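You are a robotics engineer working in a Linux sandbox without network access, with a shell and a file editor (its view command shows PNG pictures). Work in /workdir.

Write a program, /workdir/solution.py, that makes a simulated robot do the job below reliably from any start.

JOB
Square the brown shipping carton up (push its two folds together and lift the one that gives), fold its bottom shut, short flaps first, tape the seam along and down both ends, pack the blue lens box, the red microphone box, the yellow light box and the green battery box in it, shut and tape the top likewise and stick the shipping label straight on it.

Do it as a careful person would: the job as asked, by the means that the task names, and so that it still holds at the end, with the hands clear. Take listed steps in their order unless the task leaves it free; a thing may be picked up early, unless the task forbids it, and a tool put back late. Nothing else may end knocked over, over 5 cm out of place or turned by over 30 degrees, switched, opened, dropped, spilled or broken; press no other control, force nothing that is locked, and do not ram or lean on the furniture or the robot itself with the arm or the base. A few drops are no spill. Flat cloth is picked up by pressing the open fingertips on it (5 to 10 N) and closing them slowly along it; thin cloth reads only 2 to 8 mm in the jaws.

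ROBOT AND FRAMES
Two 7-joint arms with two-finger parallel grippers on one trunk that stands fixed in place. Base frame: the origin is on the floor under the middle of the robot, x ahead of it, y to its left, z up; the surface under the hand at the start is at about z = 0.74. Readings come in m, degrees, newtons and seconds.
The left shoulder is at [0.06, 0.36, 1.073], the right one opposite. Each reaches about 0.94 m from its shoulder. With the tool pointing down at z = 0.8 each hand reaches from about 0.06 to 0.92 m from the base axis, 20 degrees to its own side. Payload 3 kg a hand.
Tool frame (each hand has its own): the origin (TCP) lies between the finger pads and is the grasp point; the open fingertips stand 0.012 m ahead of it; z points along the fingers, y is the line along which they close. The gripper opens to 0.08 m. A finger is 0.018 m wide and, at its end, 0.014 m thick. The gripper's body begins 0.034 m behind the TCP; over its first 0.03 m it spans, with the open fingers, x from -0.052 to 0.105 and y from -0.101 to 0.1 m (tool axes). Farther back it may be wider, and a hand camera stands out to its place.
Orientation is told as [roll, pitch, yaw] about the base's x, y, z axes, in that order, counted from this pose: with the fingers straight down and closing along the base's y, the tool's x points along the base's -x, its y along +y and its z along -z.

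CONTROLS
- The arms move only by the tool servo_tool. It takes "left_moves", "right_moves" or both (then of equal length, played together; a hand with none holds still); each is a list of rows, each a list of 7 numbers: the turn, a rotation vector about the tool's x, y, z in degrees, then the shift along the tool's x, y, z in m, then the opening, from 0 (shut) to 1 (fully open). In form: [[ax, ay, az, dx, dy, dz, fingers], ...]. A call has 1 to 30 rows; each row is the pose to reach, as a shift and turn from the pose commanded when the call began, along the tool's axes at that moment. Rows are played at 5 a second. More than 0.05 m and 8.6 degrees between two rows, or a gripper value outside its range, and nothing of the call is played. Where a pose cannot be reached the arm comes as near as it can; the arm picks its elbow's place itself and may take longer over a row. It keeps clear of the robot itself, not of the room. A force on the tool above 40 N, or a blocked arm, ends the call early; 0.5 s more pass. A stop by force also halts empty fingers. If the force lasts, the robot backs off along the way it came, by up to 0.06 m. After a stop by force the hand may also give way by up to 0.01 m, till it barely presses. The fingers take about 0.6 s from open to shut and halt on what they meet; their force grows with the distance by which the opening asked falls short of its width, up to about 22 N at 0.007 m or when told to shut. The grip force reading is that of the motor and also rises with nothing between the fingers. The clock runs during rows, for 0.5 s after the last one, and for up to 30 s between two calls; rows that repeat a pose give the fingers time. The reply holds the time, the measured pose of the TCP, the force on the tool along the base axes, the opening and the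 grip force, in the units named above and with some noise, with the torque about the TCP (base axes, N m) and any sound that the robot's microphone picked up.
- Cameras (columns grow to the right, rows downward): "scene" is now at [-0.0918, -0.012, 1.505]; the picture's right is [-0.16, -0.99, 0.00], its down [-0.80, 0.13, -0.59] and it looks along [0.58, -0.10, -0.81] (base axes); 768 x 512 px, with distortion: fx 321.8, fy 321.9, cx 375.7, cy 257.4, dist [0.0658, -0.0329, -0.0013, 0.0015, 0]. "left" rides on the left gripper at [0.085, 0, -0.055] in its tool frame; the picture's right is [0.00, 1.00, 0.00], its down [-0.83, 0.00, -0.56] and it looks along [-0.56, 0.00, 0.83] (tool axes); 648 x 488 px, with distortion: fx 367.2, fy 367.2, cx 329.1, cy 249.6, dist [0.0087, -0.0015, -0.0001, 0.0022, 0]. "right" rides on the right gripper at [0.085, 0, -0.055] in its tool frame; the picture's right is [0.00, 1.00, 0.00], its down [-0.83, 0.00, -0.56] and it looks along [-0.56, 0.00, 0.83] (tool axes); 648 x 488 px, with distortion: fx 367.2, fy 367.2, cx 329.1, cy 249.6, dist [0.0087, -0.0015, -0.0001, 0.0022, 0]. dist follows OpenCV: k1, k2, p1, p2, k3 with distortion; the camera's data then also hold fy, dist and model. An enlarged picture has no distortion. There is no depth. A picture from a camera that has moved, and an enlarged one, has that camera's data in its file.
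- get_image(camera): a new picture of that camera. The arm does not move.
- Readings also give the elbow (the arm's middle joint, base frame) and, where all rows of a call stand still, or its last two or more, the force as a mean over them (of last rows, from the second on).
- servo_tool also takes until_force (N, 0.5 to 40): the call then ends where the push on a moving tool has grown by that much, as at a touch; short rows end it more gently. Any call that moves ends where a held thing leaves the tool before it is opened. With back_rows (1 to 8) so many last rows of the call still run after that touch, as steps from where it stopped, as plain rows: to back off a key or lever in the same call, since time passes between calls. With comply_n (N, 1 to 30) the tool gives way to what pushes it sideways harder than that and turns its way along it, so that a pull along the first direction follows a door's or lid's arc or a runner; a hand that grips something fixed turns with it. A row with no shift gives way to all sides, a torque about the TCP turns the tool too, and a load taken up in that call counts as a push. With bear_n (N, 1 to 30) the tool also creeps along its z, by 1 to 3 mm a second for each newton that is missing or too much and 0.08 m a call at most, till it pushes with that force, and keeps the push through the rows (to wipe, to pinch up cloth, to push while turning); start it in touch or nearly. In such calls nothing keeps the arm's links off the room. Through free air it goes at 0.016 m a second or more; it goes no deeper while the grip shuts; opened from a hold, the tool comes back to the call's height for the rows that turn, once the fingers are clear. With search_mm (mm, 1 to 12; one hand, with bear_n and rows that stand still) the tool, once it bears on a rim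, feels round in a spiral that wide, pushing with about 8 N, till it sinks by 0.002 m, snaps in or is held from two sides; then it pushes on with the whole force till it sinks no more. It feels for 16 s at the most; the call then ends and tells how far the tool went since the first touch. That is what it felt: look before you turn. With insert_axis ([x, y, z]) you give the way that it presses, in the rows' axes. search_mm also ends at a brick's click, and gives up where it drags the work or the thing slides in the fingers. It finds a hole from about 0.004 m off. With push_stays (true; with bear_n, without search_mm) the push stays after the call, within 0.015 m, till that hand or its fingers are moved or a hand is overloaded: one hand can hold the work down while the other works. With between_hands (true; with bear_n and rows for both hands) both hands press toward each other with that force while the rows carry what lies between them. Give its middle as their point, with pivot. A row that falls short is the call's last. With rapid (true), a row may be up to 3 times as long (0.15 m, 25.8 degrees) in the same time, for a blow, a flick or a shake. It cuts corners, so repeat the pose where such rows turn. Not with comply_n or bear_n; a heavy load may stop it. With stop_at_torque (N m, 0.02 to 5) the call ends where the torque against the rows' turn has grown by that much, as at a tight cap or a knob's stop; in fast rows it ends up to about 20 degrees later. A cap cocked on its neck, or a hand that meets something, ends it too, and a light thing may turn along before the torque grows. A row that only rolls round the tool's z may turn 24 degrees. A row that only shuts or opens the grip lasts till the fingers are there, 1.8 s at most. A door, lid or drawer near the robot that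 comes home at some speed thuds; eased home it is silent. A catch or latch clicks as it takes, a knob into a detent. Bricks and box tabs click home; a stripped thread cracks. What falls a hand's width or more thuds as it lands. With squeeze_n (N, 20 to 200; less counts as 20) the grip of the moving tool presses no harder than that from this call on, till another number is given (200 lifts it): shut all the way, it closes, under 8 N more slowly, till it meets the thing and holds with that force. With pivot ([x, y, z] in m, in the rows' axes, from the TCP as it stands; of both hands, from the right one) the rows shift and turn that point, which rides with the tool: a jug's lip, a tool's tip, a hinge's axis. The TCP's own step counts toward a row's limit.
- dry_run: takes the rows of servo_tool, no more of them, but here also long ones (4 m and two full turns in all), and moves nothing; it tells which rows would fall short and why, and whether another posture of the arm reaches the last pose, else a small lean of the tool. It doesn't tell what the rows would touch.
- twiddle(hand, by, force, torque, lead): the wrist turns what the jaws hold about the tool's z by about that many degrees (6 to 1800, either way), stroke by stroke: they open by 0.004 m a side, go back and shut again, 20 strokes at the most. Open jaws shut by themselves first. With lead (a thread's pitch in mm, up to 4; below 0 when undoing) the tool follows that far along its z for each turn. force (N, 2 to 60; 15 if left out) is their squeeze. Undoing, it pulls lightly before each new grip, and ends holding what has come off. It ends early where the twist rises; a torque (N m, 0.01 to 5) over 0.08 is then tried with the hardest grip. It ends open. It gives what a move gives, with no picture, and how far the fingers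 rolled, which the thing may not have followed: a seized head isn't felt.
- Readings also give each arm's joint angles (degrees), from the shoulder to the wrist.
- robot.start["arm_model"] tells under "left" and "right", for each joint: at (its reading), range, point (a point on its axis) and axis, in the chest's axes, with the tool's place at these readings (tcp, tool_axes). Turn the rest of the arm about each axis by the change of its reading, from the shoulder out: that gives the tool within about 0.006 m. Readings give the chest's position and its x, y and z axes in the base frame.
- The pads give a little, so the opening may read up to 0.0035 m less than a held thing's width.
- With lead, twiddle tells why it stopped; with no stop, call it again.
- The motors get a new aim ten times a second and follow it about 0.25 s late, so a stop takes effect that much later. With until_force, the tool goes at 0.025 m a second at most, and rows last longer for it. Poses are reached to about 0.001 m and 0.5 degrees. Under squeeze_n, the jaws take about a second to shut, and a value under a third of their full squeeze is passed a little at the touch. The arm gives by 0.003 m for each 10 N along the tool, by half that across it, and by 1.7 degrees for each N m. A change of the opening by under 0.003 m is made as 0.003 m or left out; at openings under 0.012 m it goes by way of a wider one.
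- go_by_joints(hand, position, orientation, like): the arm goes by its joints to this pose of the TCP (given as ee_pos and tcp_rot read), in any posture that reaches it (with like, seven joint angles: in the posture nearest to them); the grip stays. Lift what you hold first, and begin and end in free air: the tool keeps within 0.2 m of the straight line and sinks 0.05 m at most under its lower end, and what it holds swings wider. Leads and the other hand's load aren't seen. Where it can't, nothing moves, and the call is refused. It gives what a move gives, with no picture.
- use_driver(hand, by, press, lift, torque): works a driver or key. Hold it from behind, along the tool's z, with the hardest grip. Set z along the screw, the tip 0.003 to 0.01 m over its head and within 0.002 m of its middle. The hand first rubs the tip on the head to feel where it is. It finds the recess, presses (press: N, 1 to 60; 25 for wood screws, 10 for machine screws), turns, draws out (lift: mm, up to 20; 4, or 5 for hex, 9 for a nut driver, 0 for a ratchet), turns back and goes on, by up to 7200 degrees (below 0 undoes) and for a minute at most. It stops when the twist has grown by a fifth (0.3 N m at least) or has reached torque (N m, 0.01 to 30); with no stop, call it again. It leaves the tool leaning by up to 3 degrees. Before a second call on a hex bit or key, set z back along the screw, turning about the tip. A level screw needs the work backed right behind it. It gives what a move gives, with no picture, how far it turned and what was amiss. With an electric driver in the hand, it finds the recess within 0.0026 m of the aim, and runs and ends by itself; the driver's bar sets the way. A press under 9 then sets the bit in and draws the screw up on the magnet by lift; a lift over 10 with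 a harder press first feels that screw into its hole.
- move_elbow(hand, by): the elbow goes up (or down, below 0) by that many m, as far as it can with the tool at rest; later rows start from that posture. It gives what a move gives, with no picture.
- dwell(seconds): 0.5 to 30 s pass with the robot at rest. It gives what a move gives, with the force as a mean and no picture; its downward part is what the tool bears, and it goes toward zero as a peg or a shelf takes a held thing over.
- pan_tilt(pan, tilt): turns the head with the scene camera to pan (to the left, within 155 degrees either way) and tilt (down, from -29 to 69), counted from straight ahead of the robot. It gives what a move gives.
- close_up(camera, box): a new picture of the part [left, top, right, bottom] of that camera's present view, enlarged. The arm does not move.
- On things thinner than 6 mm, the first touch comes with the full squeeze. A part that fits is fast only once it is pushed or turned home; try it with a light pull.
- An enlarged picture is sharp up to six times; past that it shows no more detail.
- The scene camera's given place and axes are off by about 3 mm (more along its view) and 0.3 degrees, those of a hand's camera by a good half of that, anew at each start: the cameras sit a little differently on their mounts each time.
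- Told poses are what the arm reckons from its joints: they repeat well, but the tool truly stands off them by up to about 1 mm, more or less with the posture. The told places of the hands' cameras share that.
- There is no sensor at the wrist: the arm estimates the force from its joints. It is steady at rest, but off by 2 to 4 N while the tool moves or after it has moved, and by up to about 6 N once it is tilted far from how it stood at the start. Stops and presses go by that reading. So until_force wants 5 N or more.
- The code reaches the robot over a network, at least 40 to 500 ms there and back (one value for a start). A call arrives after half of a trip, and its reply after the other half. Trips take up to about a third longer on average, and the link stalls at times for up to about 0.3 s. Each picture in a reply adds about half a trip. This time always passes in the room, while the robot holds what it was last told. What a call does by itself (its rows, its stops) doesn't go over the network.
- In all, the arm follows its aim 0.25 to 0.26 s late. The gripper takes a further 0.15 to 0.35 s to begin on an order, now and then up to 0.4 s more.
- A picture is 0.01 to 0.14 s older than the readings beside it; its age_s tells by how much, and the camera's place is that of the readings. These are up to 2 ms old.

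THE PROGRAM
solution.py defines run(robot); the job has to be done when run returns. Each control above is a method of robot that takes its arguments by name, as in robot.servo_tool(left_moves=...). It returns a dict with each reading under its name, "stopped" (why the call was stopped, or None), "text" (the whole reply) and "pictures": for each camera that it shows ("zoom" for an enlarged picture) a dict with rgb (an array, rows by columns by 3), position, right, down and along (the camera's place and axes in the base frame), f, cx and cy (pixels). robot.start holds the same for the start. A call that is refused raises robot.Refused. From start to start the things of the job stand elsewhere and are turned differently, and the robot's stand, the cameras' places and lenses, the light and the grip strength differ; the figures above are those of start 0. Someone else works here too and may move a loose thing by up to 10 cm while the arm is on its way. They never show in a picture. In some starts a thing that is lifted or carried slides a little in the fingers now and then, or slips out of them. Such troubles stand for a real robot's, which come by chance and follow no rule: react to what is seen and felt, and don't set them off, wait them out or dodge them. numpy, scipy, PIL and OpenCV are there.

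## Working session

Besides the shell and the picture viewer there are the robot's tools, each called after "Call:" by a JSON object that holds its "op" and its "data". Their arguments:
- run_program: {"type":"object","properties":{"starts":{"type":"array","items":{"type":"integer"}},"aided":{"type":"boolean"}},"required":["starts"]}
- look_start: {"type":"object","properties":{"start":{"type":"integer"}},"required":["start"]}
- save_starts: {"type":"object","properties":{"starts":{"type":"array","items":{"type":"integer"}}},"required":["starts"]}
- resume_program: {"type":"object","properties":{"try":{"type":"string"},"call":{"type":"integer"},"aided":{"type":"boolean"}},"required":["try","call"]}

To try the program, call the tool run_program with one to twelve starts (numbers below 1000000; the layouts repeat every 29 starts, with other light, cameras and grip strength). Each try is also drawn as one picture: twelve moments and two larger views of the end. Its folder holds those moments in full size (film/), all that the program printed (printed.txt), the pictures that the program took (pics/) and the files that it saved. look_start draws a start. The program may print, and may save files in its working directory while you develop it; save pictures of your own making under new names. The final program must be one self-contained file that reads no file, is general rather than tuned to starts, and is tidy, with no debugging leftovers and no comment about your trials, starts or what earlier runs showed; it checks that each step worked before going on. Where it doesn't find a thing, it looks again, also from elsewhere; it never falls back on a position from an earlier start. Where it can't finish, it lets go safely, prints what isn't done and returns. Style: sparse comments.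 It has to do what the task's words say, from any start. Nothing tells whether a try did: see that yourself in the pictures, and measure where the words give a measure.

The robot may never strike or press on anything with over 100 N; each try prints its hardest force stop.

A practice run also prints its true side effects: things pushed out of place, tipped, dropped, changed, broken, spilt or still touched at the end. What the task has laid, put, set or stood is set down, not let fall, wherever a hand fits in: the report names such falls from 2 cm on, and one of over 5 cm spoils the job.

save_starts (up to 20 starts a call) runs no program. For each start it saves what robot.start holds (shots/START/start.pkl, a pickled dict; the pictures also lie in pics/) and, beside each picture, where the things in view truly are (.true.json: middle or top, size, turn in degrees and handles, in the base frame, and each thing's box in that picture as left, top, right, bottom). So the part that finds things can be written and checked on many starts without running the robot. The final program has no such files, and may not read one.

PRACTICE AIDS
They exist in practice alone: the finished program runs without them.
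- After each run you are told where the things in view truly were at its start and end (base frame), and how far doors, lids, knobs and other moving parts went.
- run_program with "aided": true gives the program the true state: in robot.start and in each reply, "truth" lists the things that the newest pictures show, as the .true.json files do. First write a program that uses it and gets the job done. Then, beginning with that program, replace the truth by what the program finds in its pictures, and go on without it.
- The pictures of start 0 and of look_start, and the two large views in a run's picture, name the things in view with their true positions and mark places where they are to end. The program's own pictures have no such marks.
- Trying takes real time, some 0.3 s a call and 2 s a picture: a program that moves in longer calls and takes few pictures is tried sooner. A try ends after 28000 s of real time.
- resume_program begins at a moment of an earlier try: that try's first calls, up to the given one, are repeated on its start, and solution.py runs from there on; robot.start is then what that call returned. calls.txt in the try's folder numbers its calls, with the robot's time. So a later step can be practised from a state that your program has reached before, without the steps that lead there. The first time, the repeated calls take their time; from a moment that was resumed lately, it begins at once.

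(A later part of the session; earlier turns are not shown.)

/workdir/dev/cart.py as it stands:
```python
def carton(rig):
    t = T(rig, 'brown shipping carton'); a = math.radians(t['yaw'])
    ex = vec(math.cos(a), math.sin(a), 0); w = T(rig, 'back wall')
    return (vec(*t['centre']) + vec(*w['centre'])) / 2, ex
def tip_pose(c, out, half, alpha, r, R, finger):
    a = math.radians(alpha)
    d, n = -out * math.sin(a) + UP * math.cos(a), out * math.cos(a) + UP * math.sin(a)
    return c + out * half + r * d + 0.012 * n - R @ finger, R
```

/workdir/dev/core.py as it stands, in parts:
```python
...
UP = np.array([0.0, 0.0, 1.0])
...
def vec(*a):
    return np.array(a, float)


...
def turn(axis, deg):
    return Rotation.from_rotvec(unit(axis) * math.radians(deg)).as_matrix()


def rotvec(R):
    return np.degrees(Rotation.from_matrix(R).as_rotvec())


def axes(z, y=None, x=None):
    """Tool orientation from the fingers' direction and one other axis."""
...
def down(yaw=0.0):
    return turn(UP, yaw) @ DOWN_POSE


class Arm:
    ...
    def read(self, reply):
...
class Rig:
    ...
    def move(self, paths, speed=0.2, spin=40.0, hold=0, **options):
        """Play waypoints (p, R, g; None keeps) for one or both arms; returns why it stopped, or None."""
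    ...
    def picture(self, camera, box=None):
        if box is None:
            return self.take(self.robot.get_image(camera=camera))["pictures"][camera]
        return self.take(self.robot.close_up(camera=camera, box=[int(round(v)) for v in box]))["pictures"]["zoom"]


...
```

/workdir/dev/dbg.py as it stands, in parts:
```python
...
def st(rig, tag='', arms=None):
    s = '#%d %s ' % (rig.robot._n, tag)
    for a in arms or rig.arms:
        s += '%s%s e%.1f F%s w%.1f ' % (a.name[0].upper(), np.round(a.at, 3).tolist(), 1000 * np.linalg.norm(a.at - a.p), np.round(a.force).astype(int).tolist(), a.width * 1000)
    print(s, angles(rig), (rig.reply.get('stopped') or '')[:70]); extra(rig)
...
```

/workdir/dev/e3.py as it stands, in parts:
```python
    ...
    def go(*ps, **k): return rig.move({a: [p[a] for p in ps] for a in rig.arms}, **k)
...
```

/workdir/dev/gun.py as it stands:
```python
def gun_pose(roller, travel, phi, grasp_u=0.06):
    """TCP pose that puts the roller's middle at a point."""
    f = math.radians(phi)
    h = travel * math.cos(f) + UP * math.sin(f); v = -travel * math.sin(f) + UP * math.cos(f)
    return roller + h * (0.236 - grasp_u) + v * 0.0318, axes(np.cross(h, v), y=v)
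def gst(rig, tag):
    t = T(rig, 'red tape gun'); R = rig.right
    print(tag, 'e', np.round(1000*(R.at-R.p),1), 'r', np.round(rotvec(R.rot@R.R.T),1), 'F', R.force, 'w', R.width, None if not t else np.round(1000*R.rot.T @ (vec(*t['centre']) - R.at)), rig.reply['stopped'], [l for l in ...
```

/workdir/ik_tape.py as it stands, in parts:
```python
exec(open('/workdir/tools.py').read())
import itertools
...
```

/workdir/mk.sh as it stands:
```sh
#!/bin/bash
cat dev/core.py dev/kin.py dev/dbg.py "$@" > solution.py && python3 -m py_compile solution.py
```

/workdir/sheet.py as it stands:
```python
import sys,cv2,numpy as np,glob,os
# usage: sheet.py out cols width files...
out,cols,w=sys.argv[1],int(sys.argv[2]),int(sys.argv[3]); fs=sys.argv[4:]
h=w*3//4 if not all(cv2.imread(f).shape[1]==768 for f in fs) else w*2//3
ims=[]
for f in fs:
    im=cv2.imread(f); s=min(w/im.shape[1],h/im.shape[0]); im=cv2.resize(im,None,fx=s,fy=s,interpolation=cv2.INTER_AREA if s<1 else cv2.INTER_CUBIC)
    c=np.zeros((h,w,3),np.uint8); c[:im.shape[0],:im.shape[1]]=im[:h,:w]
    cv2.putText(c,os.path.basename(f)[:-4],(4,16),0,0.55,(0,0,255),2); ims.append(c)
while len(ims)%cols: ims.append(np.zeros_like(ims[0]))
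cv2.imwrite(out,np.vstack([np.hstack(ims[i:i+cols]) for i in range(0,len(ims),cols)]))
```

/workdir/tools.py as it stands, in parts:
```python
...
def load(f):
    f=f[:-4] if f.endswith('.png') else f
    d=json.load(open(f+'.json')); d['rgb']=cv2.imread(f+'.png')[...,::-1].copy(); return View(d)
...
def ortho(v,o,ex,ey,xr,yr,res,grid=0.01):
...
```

Call:
{"op": "resume_program", "data": {"try": "024_start25", "call": 67, "aided": true}}

```text
start 25: the program ran to its end; ended at 170 s after 14 calls; force stops 0; side effects: tape gun is still touched; gear carton back bottom is still touched; gear carton front bottom is still touched; picture: runs/025_start25/film.png
truly, at the start (base frame, m): brown shipping carton middle [0.557, 0.113, 0.742], turned -92.0 degrees; blue lens box middle [0.708, 0.387, 0.766], turned -86.0 degrees; brown shipping carton inside top [0.512, 0.115, 0.823], turned -92.0 degrees; red microphone box middle [0.682, 0.299, 0.76], turned -2.0 degrees; yellow light box middle [0.575, 0.389, 0.759], turned 3.0 degrees; green battery box middle [0.558, 0.299, 0.758], turned -5.0 degrees; shipping label middle [0.7, -0.397, 0.825], turned -90.0 degrees; brown shipping carton back bottom flap middle [0.459, -0.043, 0.751], turned to 0.0 degrees (shut 90.0, open 0.0); brown shipping carton back wall middle [0.551, -0.047, 0.751], turned to 178.0 degrees (shut 90.0, open 0.0); brown shipping carton back top flap middle [0.642, -0.05, 0.751], turned to 0.0 degrees (shut 90.0, open 0.0); brown shipping carton front bottom flap middle [0.466, 0.117, 0.742], turned to 0.0 degrees (shut 90.0, open 0.0); shallow goods tray middle [0.63, 0.345, 0.747], turned -90.0 degrees; brown shipping carton left bottom flap middle [0.471, 0.147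, 0.748], turned to 0.0 degrees (shut 90.0, open 0.0); brown shipping carton left wall middle [0.558, 0.143, 0.748], turned to 2.0 degrees (shut 90.0, open 0.0); brown shipping carton front top flap middle [0.648, 0.109, 0.742], turned to 0.0 degrees (shut 90.0, open 0.0); brown shipping carton left top flap middle [0.646, 0.14, 0.748], turned to 0.0 degrees (shut 90.0, open 0.0)
truly, at the end (base frame, m): brown shipping carton middle [0.503, 0.103, 0.871], turned -178.0 degrees; blue lens box middle [0.708, 0.387, 0.766], turned -86.0 degrees; brown shipping carton inside top [0.507, 0.021, 0.916], turned -178.0 degrees; red microphone box middle [0.682, 0.299, 0.76], turned -2.0 degrees; yellow light box middle [0.575, 0.389, 0.759], turned 3.0 degrees; green battery box middle [0.558, 0.299, 0.758], turned -5.0 degrees; shipping label middle [0.7, -0.397, 0.825], turned -90.0 degrees; brown shipping carton right bottom flap middle [0.433, 0.016, 0.916], turned to 93.4 degrees (shut 90.0, open 0.0); red tape gun middle [0.604, 0.026, 1.077], turned 118.0 degrees; brown shipping carton back bottom flap middle [0.503, -0.02, 0.922], turned to 90.4 degrees (shut 90.0, open 0.0); brown shipping carton front bottom flap middle [0.505, 0.062, 0.922], turned to 90.5 degrees (shut 90.0, open 0.0); brown shipping carton right wall middle [0.392, 0.016, 0.871], turned to 88.1 degrees (shut 90.0, open 0.0); brown shipping carton back wall middle [0.505, -0.061, 0.871], turned to 91.9 degrees (shut 90.0, open 0.0); brown shipping carton left bottom flap middle [0.575, 0.025, 0.914], turned to 96.6 degrees (shut 90.0, open 0.0); brown shipping carton right top flap middle [0.392, 0.016, 0.784], turned to 0.1 degrees (shut 90.0, open 0.0); brown shipping carton left wall middle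 [0.616, 0.025, 0.871], turned to 88.1 degrees (shut 90.0, open 0.0)
truly, parts that move: brown shipping carton back bottom flap turns from 90 (shut) to 0 (open) degrees: 0 at the start, 0 to 90.4 on the way, 90.4 at the end; brown shipping carton back wall turns from 90 (shut) to 0 (open) degrees: 178 at the start, 91.8 to 178 on the way, 91.9 at the end; brown shipping carton back top flap turns from 90 (shut) to 0 (open) degrees: 0 at the start, 0 to 1 on the way, 1 at the end; brown shipping carton front bottom flap turns from 90 (shut) to 0 (open) degrees: 0 at the start, 0 to 90.5 on the way, 90.5 at the end; brown shipping carton left bottom flap turns from 90 (shut) to 0 (open) degrees: 0 at the start, 0 to 96.6 on the way, 96.6 at the end; brown shipping carton left wall turns from 90 (shut) to 0 (open) degrees: 2 at the start, 2 to 88.2 on the way, 88.1 at the end; brown shipping carton front top flap turns from 90 (shut) to 0 (open) degrees: 0 at the start, 0 to 1.6 on the way, 1.6 at the end; brown shipping carton left top flap turns from 90 (shut) to 0 (open) degrees: 0 at the start, 0 to 0 on the way, 0 at the end
#4 near L[0.441, 0.019, 1.058] e0.4 F[-1, 0, -1] w80.0 R[0.77, 0.031, 1.142] e0.7 F[0, 2, -9] w21.9  C[0.503, 0.103, 0.871] y-178 t90 bbf=45 bw=92 fbf=45 lbf=97 rbf=93 
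#6 held L[0.441, 0.019, 0.938] e4.4 F[-1, -3, 10] w59.1 R[0.77, 0.031, 1.142] e0.8 F[0, 3, -9] w21.9  C[0.503, 0.103, 0.871] y-178 t90 bbf=90 bw=92 fbf=90 lbf=97 rbf=93 
#7 by wall L[0.441, 0.019, 0.938] e4.2 F[-1, -2, 10] w59.1 R[0.76, 0.03, 1.004] e1.3 F[0, 4, -8] w21.9  C[0.503, 0.103, 0.871] y-178 t90 bbf=90 bw=92 fbf=90 lbf=97 rbf=93 
#8 press L[0.441, 0.019, 0.938] e4.3 F[-2, -1, 10] w59.1 R[0.747, 0.029, 1.003] e2.4 F[7, 2, -8] w21.9  C[0.503, 0.103, 0.872] y-178 t90 bbf=90 bw=92 fbf=90 lbf=97 rbf=93 
#9 up L[0.441, 0.018, 0.938] e4.3 F[-3, -1, 10] w59.1 R[0.746, 0.029, 1.029] e1.9 F[7, 2, -10] w22.1  C[0.503, 0.103, 0.872] y-178 t90 bbf=90 bw=92 fbf=90 lbf=97 rbf=93 
   > heard: rip
#10 up L[0.441, 0.018, 0.938] e4.3 F[-3, -1, 10] w59.3 R[0.746, 0.029, 1.053] e1.7 F[5, 3, -9] w22.1  C[0.503, 0.103, 0.872] y-178 t90 bbf=90 bw=92 fbf=90 lbf=97 rbf=93 
   > heard: rip
#11 corner L[0.441, 0.018, 0.937] e4.2 F[1, -2, 9] w59.3 R[0.676, 0.027, 1.104] e0.8 F[1, 3, -8] w21.9  C[0.503, 0.103, 0.871] y-178 t90 bbf=90 bw=92 fbf=90 lbf=97 rbf=93 
#12 top L[0.441, 0.018, 0.937] e4.2 F[1, -2, 8] w59.3 R[0.617, 0.026, 1.111] e1.4 F[1, 2, -6] w21.9  C[0.503, 0.103, 0.871] y-178 t90 bbf=90 bw=92 fbf=90 lbf=97 rbf=93 
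   > heard: rip
#13 top L[0.441, 0.018, 0.937] e4.2 F[1, -2, 8] w59.3 R[0.586, 0.025, 1.111] e1.5 F[1, 4, -5] w21.9  C[0.503, 0.103, 0.871] y-178 t90 bbf=90 bw=92 fbf=90 lbf=97 rbf=93 
   > heard: rip
[ 14.4  14.1   6.8 117.  101.8  74.7  47.3]
```

```bash
cd /workdir && python3 sheet.py v/a.png 2 648 $(ls runs/025_start25/pics/*zoom.png | tail -1) $(ls runs/025_start25/pics/*left.png | tail -1); tail -2 runs/025_start25/calls.txt
```

```text
80 168.9 s close_up
81 169.4 s get_image
```

View /workdir/v/a.png

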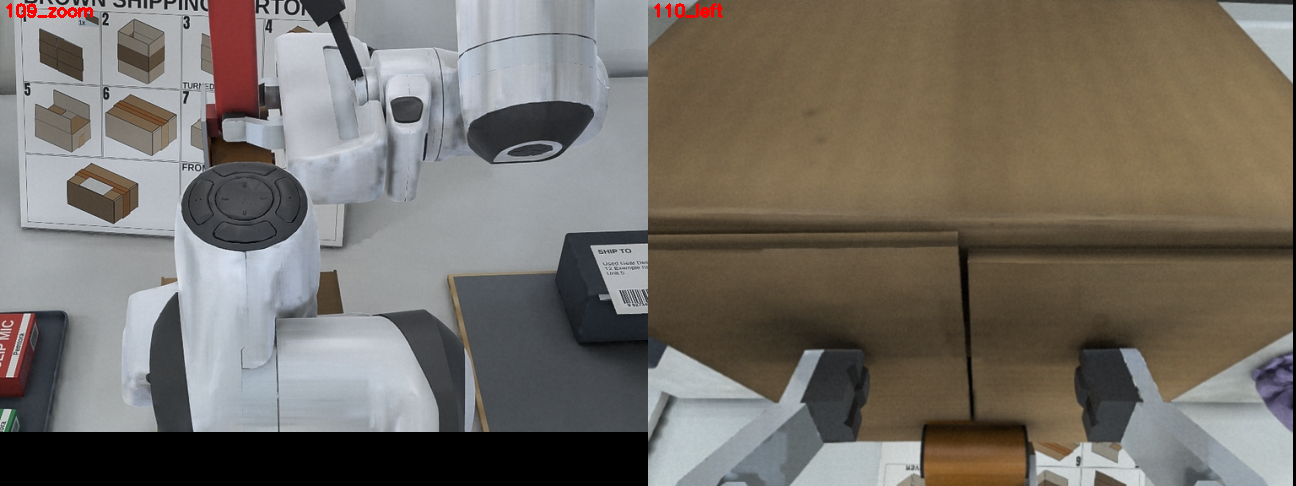

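```bash
cd /workdir
cat > dev/e8.py <<'E'
def run(robot):
    rig = Rig(robot); L, R = rig.arms; R.g = 0.0; L.g = 0.75
    c, t = vec(0.505, 0.0215, 0.925), vec(-0.9994, -0.0349, 0); n = np.cross(t, UP)
    def to(s, z, phi, tag, **k):
        r = rig.go(R, *gun_pose(c + s * t + z * UP, t, phi), hold=2, **k); st(rig, tag); return r
    rig.go(L, L.p + 0.06 * UP, hold=2); st(rig, 'free')
    RL = turn(np.cross(UP, n), 35) @ axes(-UP, x=n)
    hold = c + 0.065 * n + 0.005 * UP - 0.012 * RL[:, 2]
    rig.move({L: [(hold + 0.08 * UP + 0.08 * n + 0.06 * t, None), (hold + 0.04 * UP + 0.02 * n, RL, 1)]}); rig.go(L, hold - 0.005 * UP, speed=0.05, hold=2); st(rig, 'held')
    to(0.05, 0.008, 80, 'top', speed=0.06, spin=15)
    to(0.105, 0.007, 60, 'top', speed=0.05, spin=15)
    rig.move({R: [gun_pose(c + t * (0.11 + 0.012 * math.sin(math.radians(a))) + UP * (-0.004 + 0.012 * math.cos(math.radians(a))), t, 60 - a / 3.6) for a in (0, 25, 50, 75, 90)]}, speed=0.03, hold=2); st(rig, 'corner')
    to(0.120, -0.03, 35, 'down', speed=0.03)
    to(0.120, -0.06, 35, 'down', speed=0.03)
    for phi in (50, 60, 70):
        f = math.radians(phi)
        to(0.114 - 0.007 + 0.0255 * math.sin(f) - 0.0113 * math.cos(f), -0.06, phi, 'cut', speed=0.03, spin=15)
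    to(0.15, -0.06, 70, 'away', speed=0.03)
    to(0.19, 0.03, 70, 'away', speed=0.08)
    rig.go(L, L.p + 0.05 * UP)
    rig.move({L: [(vec(0.5, 0.35, 1.1),)], R: [(vec(0.45, -0.3, 1.15),)]}); st(rig)
    rig.picture('scene', [290,160,470,300])
E
./mk.sh dev/gun.py dev/cart.py dev/e8.py
```

```text
(no output)
```

Call:
{"op": "resume_program", "data": {"try": "025_start25", "call": 81, "aided": true}}

```text
start 25: the program ran to its end; ended at 210 s after 16 calls; force stops 0; side effects: tape gun is still touched; picture: runs/026_start25/film.png
truly, at the start (base frame, m): brown shipping carton middle [0.557, 0.113, 0.742], turned -92.0 degrees; blue lens box middle [0.708, 0.387, 0.766], turned -86.0 degrees; brown shipping carton inside top [0.512, 0.115, 0.823], turned -92.0 degrees; red microphone box middle [0.682, 0.299, 0.76], turned -2.0 degrees; yellow light box middle [0.575, 0.389, 0.759], turned 3.0 degrees; green battery box middle [0.558, 0.299, 0.758], turned -5.0 degrees; shipping label middle [0.7, -0.397, 0.825], turned -90.0 degrees; brown shipping carton back bottom flap middle [0.459, -0.043, 0.751], turned to 0.0 degrees (shut 90.0, open 0.0); brown shipping carton back wall middle [0.551, -0.047, 0.751], turned to 178.0 degrees (shut 90.0, open 0.0); brown shipping carton back top flap middle [0.642, -0.05, 0.751], turned to 0.0 degrees (shut 90.0, open 0.0); brown shipping carton front bottom flap middle [0.466, 0.117, 0.742], turned to 0.0 degrees (shut 90.0, open 0.0); shallow goods tray middle [0.63, 0.345, 0.747], turned -90.0 degrees; brown shipping carton left bottom flap middle [0.471, 0.147, 0.748], turned to 0.0 degrees (shut 90.0, open 0.0); brown shipping carton left wall middle [0.558, 0.143, 0.748],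 turned to 2.0 degrees (shut 90.0, open 0.0); brown shipping carton front top flap middle [0.648, 0.109, 0.742], turned to 0.0 degrees (shut 90.0, open 0.0); brown shipping carton left top flap middle [0.646, 0.14, 0.748], turned to 0.0 degrees (shut 90.0, open 0.0)
truly, at the end (base frame, m): brown shipping carton middle [0.504, 0.101, 0.871], turned -177.0 degrees; blue lens box middle [0.708, 0.387, 0.766], turned -86.0 degrees; brown shipping carton inside top [0.509, 0.019, 0.916], turned -177.0 degrees; red microphone box middle [0.682, 0.299, 0.76], turned -2.0 degrees; yellow light box middle [0.575, 0.389, 0.759], turned 3.0 degrees; green battery box middle [0.558, 0.299, 0.758], turned -5.0 degrees; shipping label middle [0.7, -0.397, 0.825], turned -90.0 degrees; red tape gun middle [0.478, -0.3, 1.124], turned -2.0 degrees; brown shipping carton front bottom flap middle [0.506, 0.06, 0.922], turned to 90.4 degrees (shut 90.0, open 0.0); brown shipping carton back bottom flap middle [0.506, -0.022, 0.922], turned to 90.4 degrees (shut 90.0, open 0.0); brown shipping carton back wall middle [0.508, -0.063, 0.871], turned to 91.9 degrees (shut 90.0, open 0.0); shallow goods tray middle [0.63, 0.345, 0.747], turned -90.0 degrees; brown shipping carton left bottom flap middle [0.577, 0.024, 0.914], turned to 96.6 degrees (shut 90.0, open 0.0); brown shipping carton right bottom flap middle [0.435, 0.014, 0.916], turned to 93.4 degrees (shut 90.0, open 0.0); brown shipping carton front top flap middle [0.504, 0.101, 0.78], turned to 0.0 degrees (shut 90.0, open 0.0); brown shipping carton left wall middle [0.618, 0.025, 0.871], turned to 88.1 degrees (shut 90.0, open 0.0)
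truly, parts that move: brown shipping carton back bottom flap turns from 90 (shut) to 0 (open) degrees: 0 at the start, 0 to 90.4 on the way, 90.4 at the end; brown shipping carton back wall turns from 90 (shut) to 0 (open) degrees: 178 at the start, 91.8 to 178 on the way, 91.9 at the end; brown shipping carton back top flap turns from 90 (shut) to 0 (open) degrees: 0 at the start, 0 to 0 on the way, 0 at the end; brown shipping carton front bottom flap turns from 90 (shut) to 0 (open) degrees: 0 at the start, 0 to 90.5 on the way, 90.4 at the end; brown shipping carton left bottom flap turns from 90 (shut) to 0 (open) degrees: 0 at the start, 0 to 96.6 on the way, 96.6 at the end; brown shipping carton left wall turns from 90 (shut) to 0 (open) degrees: 2 at the start, 2 to 88.2 on the way, 88.1 at the end; brown shipping carton front top flap turns from 90 (shut) to 0 (open) degrees: 0 at the start, -1.1 to 1.6 on the way, 0 at the end; brown shipping carton left top flap turns from 90 (shut) to 0 (open) degrees: 0 at the start, 0 to 0 on the way, 0 at the end
#2 free L[0.441, 0.019, 0.993] e3.9 F[0, -2, -2] w60.0 R[0.586, 0.026, 1.111] e0.1 F[1, 4, -5] w21.9  C[0.503, 0.103, 0.871] y-178 t90 bbf=90 bw=92 fbf=90 lbf=97 rbf=93 
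#4 held L[0.503, 0.094, 0.938] e3.7 F[-8, 4, 25] w80.0 R[0.586, 0.025, 1.111] e0.5 F[1, 2, -6] w21.9  C[0.503, 0.1, 0.871] y-178 t90 bbf=90 bw=92 fbf=90 lbf=97 rbf=93 
#5 top L[0.503, 0.094, 0.938] e3.5 F[-7, 3, 25] w80.0 R[0.455, 0.018, 1.114] e2.7 F[2, 3, 3] w21.9  C[0.503, 0.1, 0.871] y-178 t90 bbf=90 bw=92 fbf=90 lbf=97 rbf=93 
   > heard: rip, rip
#6 top L[0.503, 0.093, 0.938] e3.5 F[-7, 3, 25] w80.0 R[0.34, 0.014, 1.102] e1.9 F[1, 2, 4] w22.1  C[0.503, 0.1, 0.871] y-178 t90 bbf=90 bw=92 fbf=90 lbf=97 rbf=93 
   > heard: rip, rip
#7 corner L[0.504, 0.093, 0.938] e3.7 F[-6, 3, 24] w80.0 R[0.256, 0.012, 1.046] e2.6 F[-2, 2, -7] w21.9  C[0.504, 0.1, 0.871] y-177 t90 bbf=90 bw=92 fbf=90 lbf=97 rbf=93 
   > heard: rip
#8 down L[0.504, 0.093, 0.938] e3.7 F[-5, 3, 24] w80.0 R[0.258, 0.012, 1.02] e2.8 F[-4, 3, -7] w22.1  C[0.504, 0.1, 0.871] y-177 t90 bbf=90 bw=92 fbf=90 lbf=97 rbf=93 
   > heard: rip
#9 down L[0.504, 0.093, 0.938] e3.8 F[-4, 3, 24] w80.0 R[0.258, 0.012, 0.99] e2.7 F[-4, 3, -8] w22.1  C[0.504, 0.1, 0.871] y-177 t90 bbf=90 bw=92 fbf=90 lbf=97 rbf=93 
   > heard: rip
#10 cut L[0.504, 0.093, 0.938] e3.9 F[-3, 2, 24] w80.0 R[0.295, 0.013, 1.02] e2.7 F[-6, 3, -6] w22.1  C[0.504, 0.1, 0.871] y-177 t90 bbf=90 bw=92 fbf=90 lbf=97 rbf=93 
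   > heard: snap
#11 cut L[0.505, 0.094, 0.938] e4.3 F[1, 2, 23] w80.0 R[0.317, 0.015, 1.034] e3.9 F[-13, 1, 1] w22.3  C[0.505, 0.1, 0.871] y-177 t90 bbf=90 bw=92 fbf=90 lbf=97 rbf=93 
#12 cut L[0.505, 0.094, 0.938] e4.3 F[2, 0, 23] w80.0 R[0.343, 0.017, 1.046] e6.6 F[-15, 3, 11] w23.7  C[0.505, 0.1, 0.871] y-177 t90 bbf=90 bw=92 fbf=90 lbf=97 rbf=93 
#13 away L[0.505, 0.094, 0.938] e4.4 F[0, 1, 24] w80.0 R[0.325, 0.014, 1.04] e2.3 F[1, 3, -8] w21.9  C[0.505, 0.1, 0.871] y-177 t90 bbf=90 bw=92 fbf=90 lbf=97 rbf=93 
#14 away L[0.505, 0.094, 0.938] e4.4 F[0, 1, 24] w80.0 R[0.284, 0.013, 1.13] e1.6 F[1, 2, -8] w21.9  C[0.505, 0.1, 0.871] y-177 t90 bbf=90 bw=92 fbf=90 lbf=97 rbf=93 
#16  L[0.501, 0.351, 1.097] e3.4 F[-2, 0, -1] w80.0 R[0.45, -0.301, 1.15] e0.7 F[0, 3, -8] w21.9  C[0.504, 0.101, 0.871] y-177 t90 bbf=90 bw=92 fbf=90 lbf=97 rbf=93
```

View /workdir/runs/026_start25/film.png

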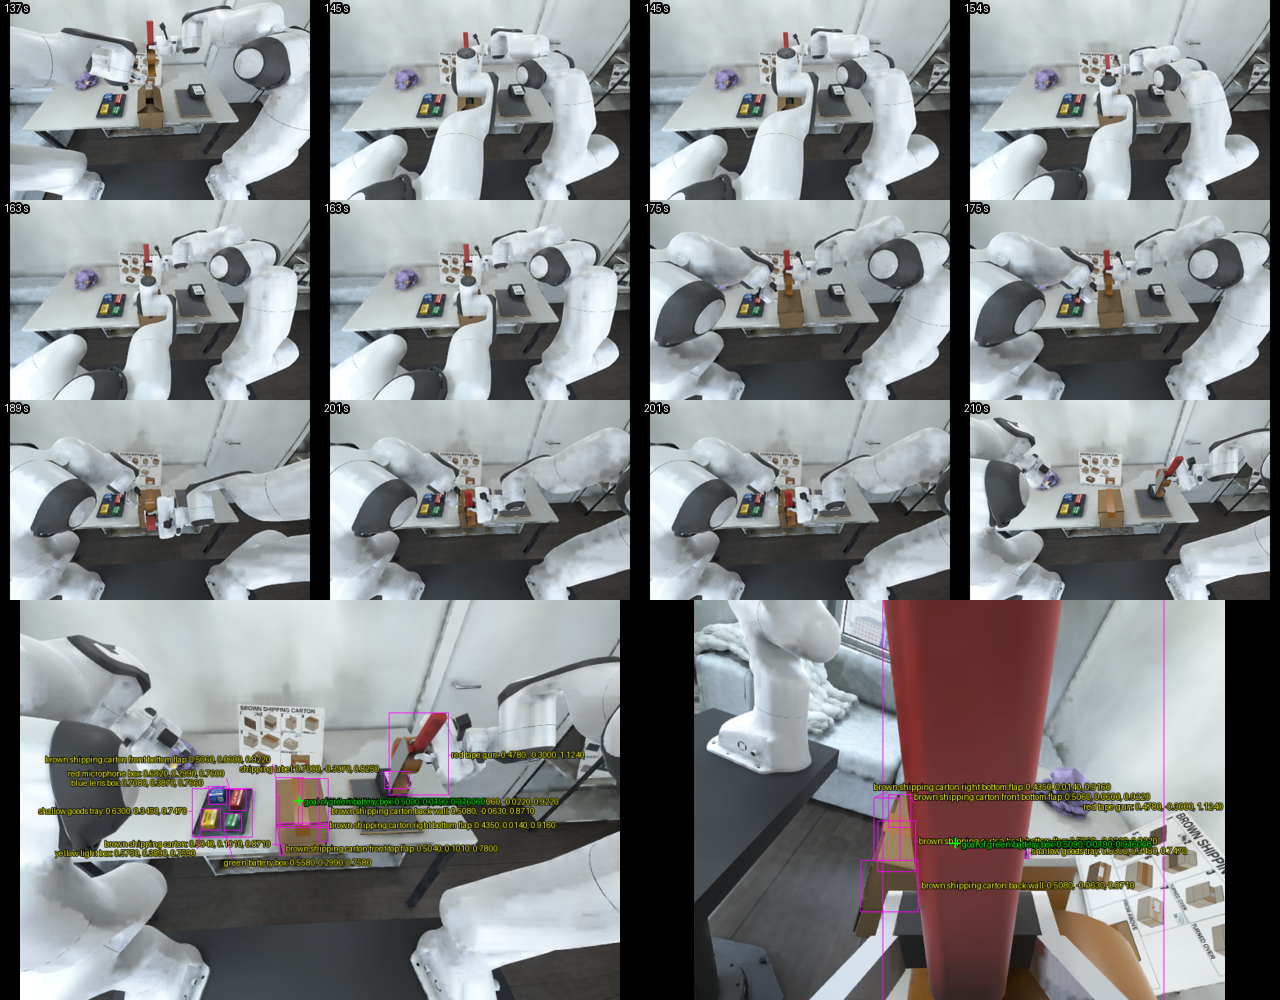

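```bash
cd /workdir
tail -2 runs/026_start25/calls.txt; ls runs/026_start25/pics | tail -2
```

```text
96 209.5 s servo_tool
97 209.7 s close_up
130_zoom.json
130_zoom.png
```

View /workdir/runs/026_start25/pics/130_zoom.png

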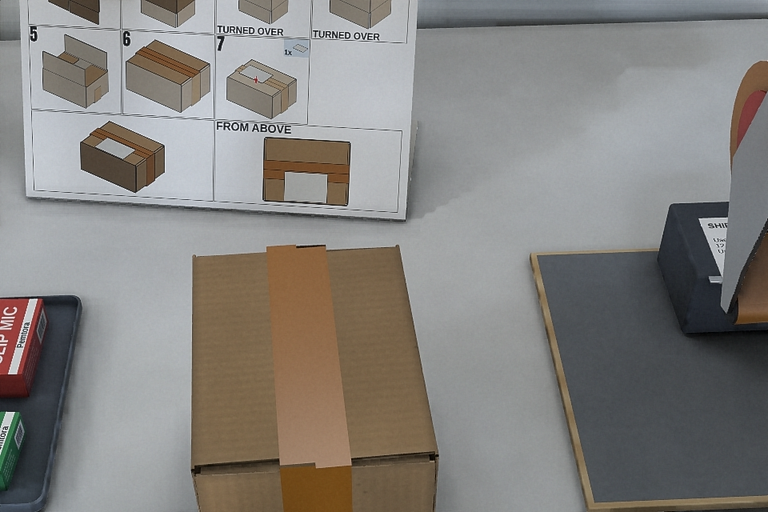

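```bash
cd /workdir && cat > lay.py <<'E'
exec(open('/workdir/tools.py').read())
def truth(i):
    o={}
    for c in ('scene','left','right'):
        d=json.load(open(f'/workdir/shots/{i}/pics/000_{c}.true.json')); d=d if isinstance(d,list) else d['things']
        for t in d: o[t['name']]=t
    return o
if __name__=='__main__':
    ims=[]
    for i in map(int,sys.argv[1:]):
        l=truth(i)['shipping label']['centre']; v=load(f'shots/{i}/pics/000_scene')
        im=ortho(v,(l[0],l[1]+0.41,0.74),(0,-1,0),(1,0,0),(-0.55,0.55),(-0.3,0.6),0.0034,0.1)
        cv2.putText(im,f'{i} {l[0]:.2f} {l[1]+.41:.2f}',(100,im.shape[0]-6),0,0.5,(255,0,0),2); ims.append(im)
    cv2.imwrite('v/a.png',np.vstack([np.hstack(ims[k:k+4]) for k in range(0,len(ims),4)]))
E
python3 lay.py 0 1 4 6 8 10 14 18 20 22 26 28 3 5 13 23
```

```text
(no output)
```

View /workdir/v/a.png

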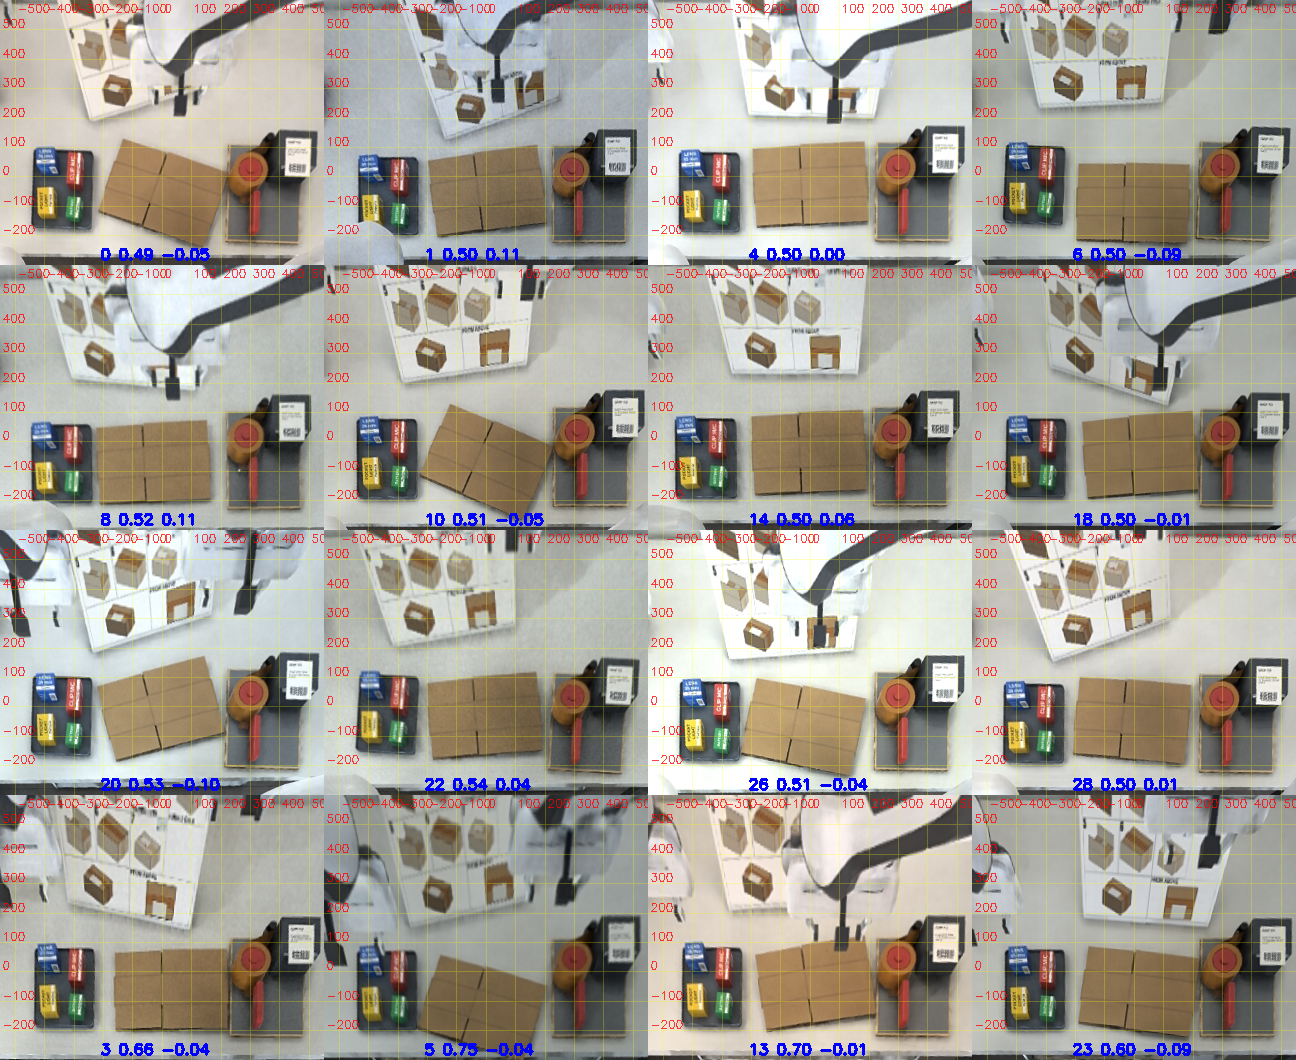

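```bash
cd /workdir
cat > dev/e9.py <<'E'
import json, time
def gp(roller, t, phi, beta, flip, gu=0.06):
    f = math.radians(phi); h = t * math.cos(f) + UP * math.sin(f); v = -t * math.sin(f) + UP * math.cos(f)
    b = math.radians(beta); z = np.cross(h, v) * math.cos(b) - h * math.sin(b)
    return roller + h * (0.236 - gu) + v * 0.0318, axes(z, y=v * flip)
def path(c, top, yaw, beta, flip, a=112, b=40):
    t = vec(math.cos(math.radians(yaw)), math.sin(math.radians(yaw)), 0); C = vec(c[0], c[1], top)
    return [gp(C + t * s + UP * z, t, phi, beta, flip) for s, z, phi in [(-.14, .06, a), (-.14, -.055, a), (-.12, -.055, a), (-.12, 0, a), (-.11, .012, 100), (0, .012, 85), (.11, .012, 55), (.12, 0, b), (.12, -.06, b), (.12, -.06, 56), (.15, .03, 56)]]
def dry(rig, a, poses):
    rows = [[round(float(v), 5) for v in (*rotvec(a.R.T @ R), *(a.R.T @ (p - a.p)), 1)] for p, R in poses]
    return rig.robot.dry_run(**{a.name + '_moves': rows})
def run(robot):
    rig = Rig(robot); L, R = rig.arms
    rig.move({L: [(vec(0.45, 0.5, 1.15),)], R: [(vec(0.48, -0.3, 1.12),)]})
    for c, yaw, beta in (((0.505, 0.02), 182, 0), ((0.42, -0.02), 90, 0), ((0.42, -0.02), 130, 0)):
        t0 = time.time(); r = dry(rig, R, path(c, 0.925, yaw, beta, 1))
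        print(time.time() - t0, list(r)); print(r['text'][:900])
E
./mk.sh dev/e9.py
```

```text
(no output)
```

Call:
{"op": "run_program", "data": {"starts": [25], "aided": true}}

```text
start 25: the program ran to its end; ended at 3 s after 4 calls; force stops 0; side effects: none; picture: runs/027_start25/film.png
truly, at the start (base frame, m): brown shipping carton middle [0.557, 0.113, 0.742], turned -92.0 degrees; blue lens box middle [0.708, 0.387, 0.766], turned -86.0 degrees; brown shipping carton inside top [0.512, 0.115, 0.823], turned -92.0 degrees; red microphone box middle [0.682, 0.299, 0.76], turned -2.0 degrees; yellow light box middle [0.575, 0.389, 0.759], turned 3.0 degrees; green battery box middle [0.558, 0.299, 0.758], turned -5.0 degrees; shipping label middle [0.7, -0.397, 0.825], turned -90.0 degrees; brown shipping carton back bottom flap middle [0.459, -0.043, 0.751], turned to 0.0 degrees (shut 90.0, open 0.0); brown shipping carton back wall middle [0.551, -0.047, 0.751], turned to 178.0 degrees (shut 90.0, open 0.0); brown shipping carton back top flap middle [0.642, -0.05, 0.751], turned to 0.0 degrees (shut 90.0, open 0.0); brown shipping carton front bottom flap middle [0.466, 0.117, 0.742], turned to 0.0 degrees (shut 90.0, open 0.0); shallow goods tray middle [0.63, 0.345, 0.747], turned -90.0 degrees; brown shipping carton left bottom flap middle [0.471, 0.147, 0.748], turned to 0.0 degrees (shut 90.0, open 0.0); brown shipping carton left wall middle [0.558, 0.143, 0.748], turned to 2.0 degrees (shut 90.0, open 0.0); brown shipping carton front top flap middle [0.648, 0.109, 0.742], turned to 0.0 degrees (shut 90.0, open 0.0); brown shipping carton left top flap middle [0.646, 0.14, 0.748], turned to 0.0 degrees (shut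 90.0, open 0.0)
truly, at the end (base frame, m): brown shipping carton middle [0.557, 0.113, 0.742], turned -92.0 degrees; blue lens box middle [0.708, 0.387, 0.766], turned -86.0 degrees; brown shipping carton inside top [0.512, 0.115, 0.823], turned -92.0 degrees; red microphone box middle [0.682, 0.299, 0.76], turned -2.0 degrees; yellow light box middle [0.575, 0.389, 0.759], turned 3.0 degrees; green battery box middle [0.558, 0.299, 0.758], turned -5.0 degrees; shipping label middle [0.7, -0.397, 0.825], turned -90.0 degrees; red tape gun middle [0.64, -0.272, 0.779], turned 0.0 degrees; packing tool board middle [0.64, -0.335, 0.745], turned -90.0 degrees; label feeder middle [0.726, -0.397, 0.787], turned -90.0 degrees; brown shipping carton right bottom flap middle [0.462, -0.073, 0.745], turned to -0.0 degrees (shut 90.0, open 0.0); brown shipping carton right wall middle [0.549, -0.077, 0.745], turned to 2.0 degrees (shut 90.0, open 0.0)
truly, parts that move: brown shipping carton back bottom flap turns from 90 (shut) to 0 (open) degrees: 0 at the start, 0 to 0 on the way, 0 at the end; brown shipping carton back wall turns from 90 (shut) to 0 (open) degrees: 178 at the start, 178 to 178 on the way, 178 at the end; brown shipping carton back top flap turns from 90 (shut) to 0 (open) degrees: 0 at the start, 0 to 0 on the way, 0 at the end; brown shipping carton front bottom flap turns from 90 (shut) to 0 (open) degrees: 0 at the start, 0 to 0 on the way, 0 at the end; brown shipping carton left bottom flap turns from 90 (shut) to 0 (open) degrees: 0 at the start, 0 to 0 on the way, 0 at the end; brown shipping carton left wall turns from 90 (shut) to 0 (open) degrees: 2 at the start, 2 to 2 on the way, 2 at the end; brown shipping carton front top flap turns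 from 90 (shut) to 0 (open) degrees: 0 at the start, 0 to 0 on the way, 0 at the end; brown shipping carton left top flap turns from 90 (shut) to 0 (open) degrees: 0 at the start, 0 to 0 on the way, 0 at the end
0.514714241027832 ['stopped', 'text', 'every row is in reach', 'truth', 'pictures']
every row is in reach
2.84660267829895 ['stopped', 'text', 'right hand would fall short', 'truth', 'pictures']
right hand would fall short: row 2, 3, 6 (row 2: the arm would meet the robot's body; short by 0.052 m and 0.0 degrees; another posture of the arm reaches the last pose)
1.4215290546417236 ['stopped', 'text', 'right hand would fall short', 'truth', 'pictures']
right hand would fall short: row 6, 7, 8, 9, 10, 11 (row 6: joint 5 at its end (1 is at the shoulder); short by 0.077 m and 9.0 degrees; another posture of the arm reaches the last pose)
```

```bash
cd /workdir && python3 - <<'E'
s=open('dev/e9.py').read()
s=s[:s.index('def run(')]
open('dev/dry.py','w').write(s)
open('dev/e9.py','w').write('''
import re
def run(robot):
    rig = Rig(robot); L, R = rig.arms
    rig.move({L: [(vec(0.45, 0.6, 1.15),), ()], R: [(vec(0.48, -0.3, 1.12), down(90)), (None, down(180))]}); print(R.joints)
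    f = open('grid.txt', 'w')
    for beta in (0, 30):
      for c in ((.40,-.02),(.40,.08),(.40,.18),(.48,-.02),(.48,.1),(.56,-.02),(.56,.1),(.63,-.04)):
        line = '%d %s ' % (beta, c)
        for yaw in (60, 75, 90, 105, 120, 140, 160, 180, 200, 220):
            r = dry(rig, R, path(c, 0.845, yaw, beta, -1))['text']
            m = re.search(r'row ([\\d, ]+) \\(row \\d+: (.*?); short by ([\\d.]+)', r)
            line += ' %d:' % yaw + ('OK' if not m else m.group(1).replace(', ', '') + ('B' if 'body' in m.group(2) else 'J' + m.group(2)[6] if 'joint' in m.group(2) else 'R'))
        f.write(line + '\\n'); f.flush()
''')
E
./mk.sh dev/dry.py dev/e9.py
```

```text
(no output)
```

Call:
{"op": "resume_program", "data": {"try": "027_start25", "call": 1}}

```text
start 25: the program ran to its end; ended at 53 s after 161 calls; force stops 0; side effects: none; picture: runs/028_start25/film.png
truly, at the start (base frame, m): brown shipping carton middle [0.557, 0.113, 0.742], turned -92.0 degrees; blue lens box middle [0.708, 0.387, 0.766], turned -86.0 degrees; brown shipping carton inside top [0.512, 0.115, 0.823], turned -92.0 degrees; red microphone box middle [0.682, 0.299, 0.76], turned -2.0 degrees; yellow light box middle [0.575, 0.389, 0.759], turned 3.0 degrees; green battery box middle [0.558, 0.299, 0.758], turned -5.0 degrees; shipping label middle [0.7, -0.397, 0.825], turned -90.0 degrees; brown shipping carton back bottom flap middle [0.459, -0.043, 0.751], turned to 0.0 degrees (shut 90.0, open 0.0); brown shipping carton back wall middle [0.551, -0.047, 0.751], turned to 178.0 degrees (shut 90.0, open 0.0); brown shipping carton back top flap middle [0.642, -0.05, 0.751], turned to 0.0 degrees (shut 90.0, open 0.0); brown shipping carton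 front bottom flap middle [0.466, 0.117, 0.742], turned to 0.0 degrees (shut 90.0, open 0.0); shallow goods tray middle [0.63, 0.345, 0.747], turned -90.0 degrees; brown shipping carton left bottom flap middle [0.471, 0.147, 0.748], turned to 0.0 degrees (shut 90.0, open 0.0); brown shipping carton left wall middle [0.558, 0.143, 0.748], turned to 2.0 degrees (shut 90.0, open 0.0); brown shipping carton front top flap middle [0.648, 0.109, 0.742], turned to 0.0 degrees (shut 90.0, open 0.0); brown shipping carton left top flap middle [0.646, 0.14, 0.748], turned to 0.0 degrees (shut 90.0, open 0.0)
truly, at the end (base frame, m): brown shipping carton middle [0.557, 0.113, 0.742], turned -92.0 degrees; blue lens box middle [0.708, 0.387, 0.766], turned -86.0 degrees; brown shipping carton inside top [0.512, 0.115, 0.823], turned -92.0 degrees; red microphone box middle [0.682, 0.299, 0.76], turned -2.0 degrees; yellow light box middle [0.575, 0.389, 0.759], turned 3.0 degrees; green battery box middle [0.558, 0.299, 0.758], turned -5.0 degrees; shipping label middle [0.7, -0.397, 0.825], turned -90.0 degrees; red tape gun middle [0.64, -0.272, 0.779], turned 0.0 degrees; packing tool board middle [0.64, -0.335, 0.745], turned -90.0 degrees; label feeder middle [0.726, -0.397, 0.787], turned -90.0 degrees; brown shipping carton right bottom flap middle [0.462, -0.073, 0.745], turned to -0.0 degrees (shut 90.0, open 0.0); brown shipping carton right wall middle [0.549, -0.077, 0.745], turned to 2.0 degrees (shut 90.0, open 0.0); brown shipping carton back bottom flap middle [0.459, -0.043, 0.751], turned to 0.0 degrees (shut 90.0, open 0.0)
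truly, parts that move: brown shipping carton back bottom flap turns from 90 (shut) to 0 (open) degrees: 0 at the start, 0 to 0 on the way, 0 at the end; brown shipping carton back wall turns from 90 (shut) to 0 (open) degrees: 178 at the start, 178 to 178 on the way, 178 at the end; brown shipping carton back top flap turns from 90 (shut) to 0 (open) degrees: 0 at the start, 0 to 0 on the way, 0 at the end; brown shipping carton front bottom flap turns from 90 (shut) to 0 (open) degrees: 0 at the start, 0 to 0 on the way, 0 at the end; brown shipping carton left bottom flap turns from 90 (shut) to 0 (open) degrees: 0 at the start, 0 to 0 on the way, 0 at the end; brown shipping carton left wall turns from 90 (shut) to 0 (open) degrees: 2 at the start, 2 to 2 on the way, 2 at the end; brown shipping carton front top flap turns from 90 (shut) to 0 (open) degrees: 0 at the start, 0 to 0 on the way, 0 at the end; brown shipping carton left top flap turns from 90 (shut) to 0 (open) degrees: 0 at the start, 0 to 0 on the way, 0 at the end
[  33.3  -25.6  -22.2  135.8  -10.2   68.3 -163.1]
```

```bash
cd /workdir && cat runs/028*/grid.txt
```

```text
0 (0.4, -0.02)  60:67J7 75:1234567J4 90:1234567891011B 105:12567891011J5 120:67891011J5 140:7891011J5 160:7891011J5 180:7891011J4 200:891011J4 220:OK
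0 (0.4, 0.08)  60:679J7 75:67J7 90:67891011B 105:567891011J5 120:124567891011J5 140:67891011J5 160:7891011J5 180:9J5 200:OK 220:OK
0 (0.4, 0.18)  60:67891011J7 75:67891011J7 90:67891011B 105:567891011J5 120:1234567891011J5 140:67891011J5 160:7891011J5 180:8910J7 200:OK 220:1234R
0 (0.48, -0.02)  60:67J7 75:267B 90:67891011B 105:1234567891011J5 120:67891011J5 140:7891011J5 160:891011J5 180:89J4 200:OK 220:12R
0 (0.48, 0.1)  60:67891011J7 75:67J7 90:67891011B 105:567891011J5 120:1234567891011J5 140:67891011J5 160:7891011J5 180:OK 200:OK 220:12345R
0 (0.56, -0.02)  60:67J7 75:67891011J7 90:67891011J5 105:1234567891011J5 120:67891011J5 140:7891011J5 160:9J5 180:OK 200:1234R 220:12345R
0 (0.56, 0.1)  60:67891011J7 75:67891011J7 90:7891011J5 105:12567891011J5 120:12567891011J5 140:7891011J5 160:891011J5 180:OK 200:12345R 220:123456R
0 (0.63, -0.04)  60:6789J7 75:7891011J7 90:67891011J5 105:1234567891011J5 120:67891011J5 140:7891011J5 160:8J7 180:12R 200:12345R 220:123456R
30 (0.4, -0.02)  60:1234567891011B 75:1234567891011J4 90:127891011J7 105:7891011J5 120:7891011B 140:OK 160:OK 180:8910J4 200:7891011J4 220:8910J4
30 (0.4, 0.08)  60:67891011J7 75:12567891011J7 90:67891011J5 105:7891011J5 120:7891011R 140:7J1 160:10J7 180:10J5 200:9J4 220:1289R
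30 (0.4, 0.18)  60:567891011J7 75:1567891011J7 90:567891011J7 105:7891011J5 120:7891011R 140:7891011R 160:7891011B 180:8910B 200:17891011R 220:12345R
30 (0.48, -0.02)  60:12567891011J7 75:167891011J7 90:6J6 105:7891011J5 120:891011R 140:89J1 160:OK 180:89J5 200:891011J4 220:1234R
30 (0.48, 0.1)  60:567891011J7 75:1567891011J7 90:89R 105:7891011J5 120:7891011J5 140:7891011R 160:8910J1 180:8910J5 200:1234R 220:12345R
30 (0.56, -0.02)  60:1567891011J7 75:67891011J5 90:7891011J5 105:7891011J5 120:OK 140:OK 160:10J5 180:OK 200:12345R 220:12345R
30 (0.56, 0.1)  60:567891011J7 75:567891011J7 90:7891011J5 105:7891011J5 120:7891011J5 140:8910R 160:9J1 180:128910R 200:12345R 220:123456R
30 (0.63, -0.04)  60:567891011J7 75:57891011J7 90:67891011J1 105:7891011J5 120:OK 140:OK 160:910J5 180:12348910R 200:1234567891011R 220:123456R
```

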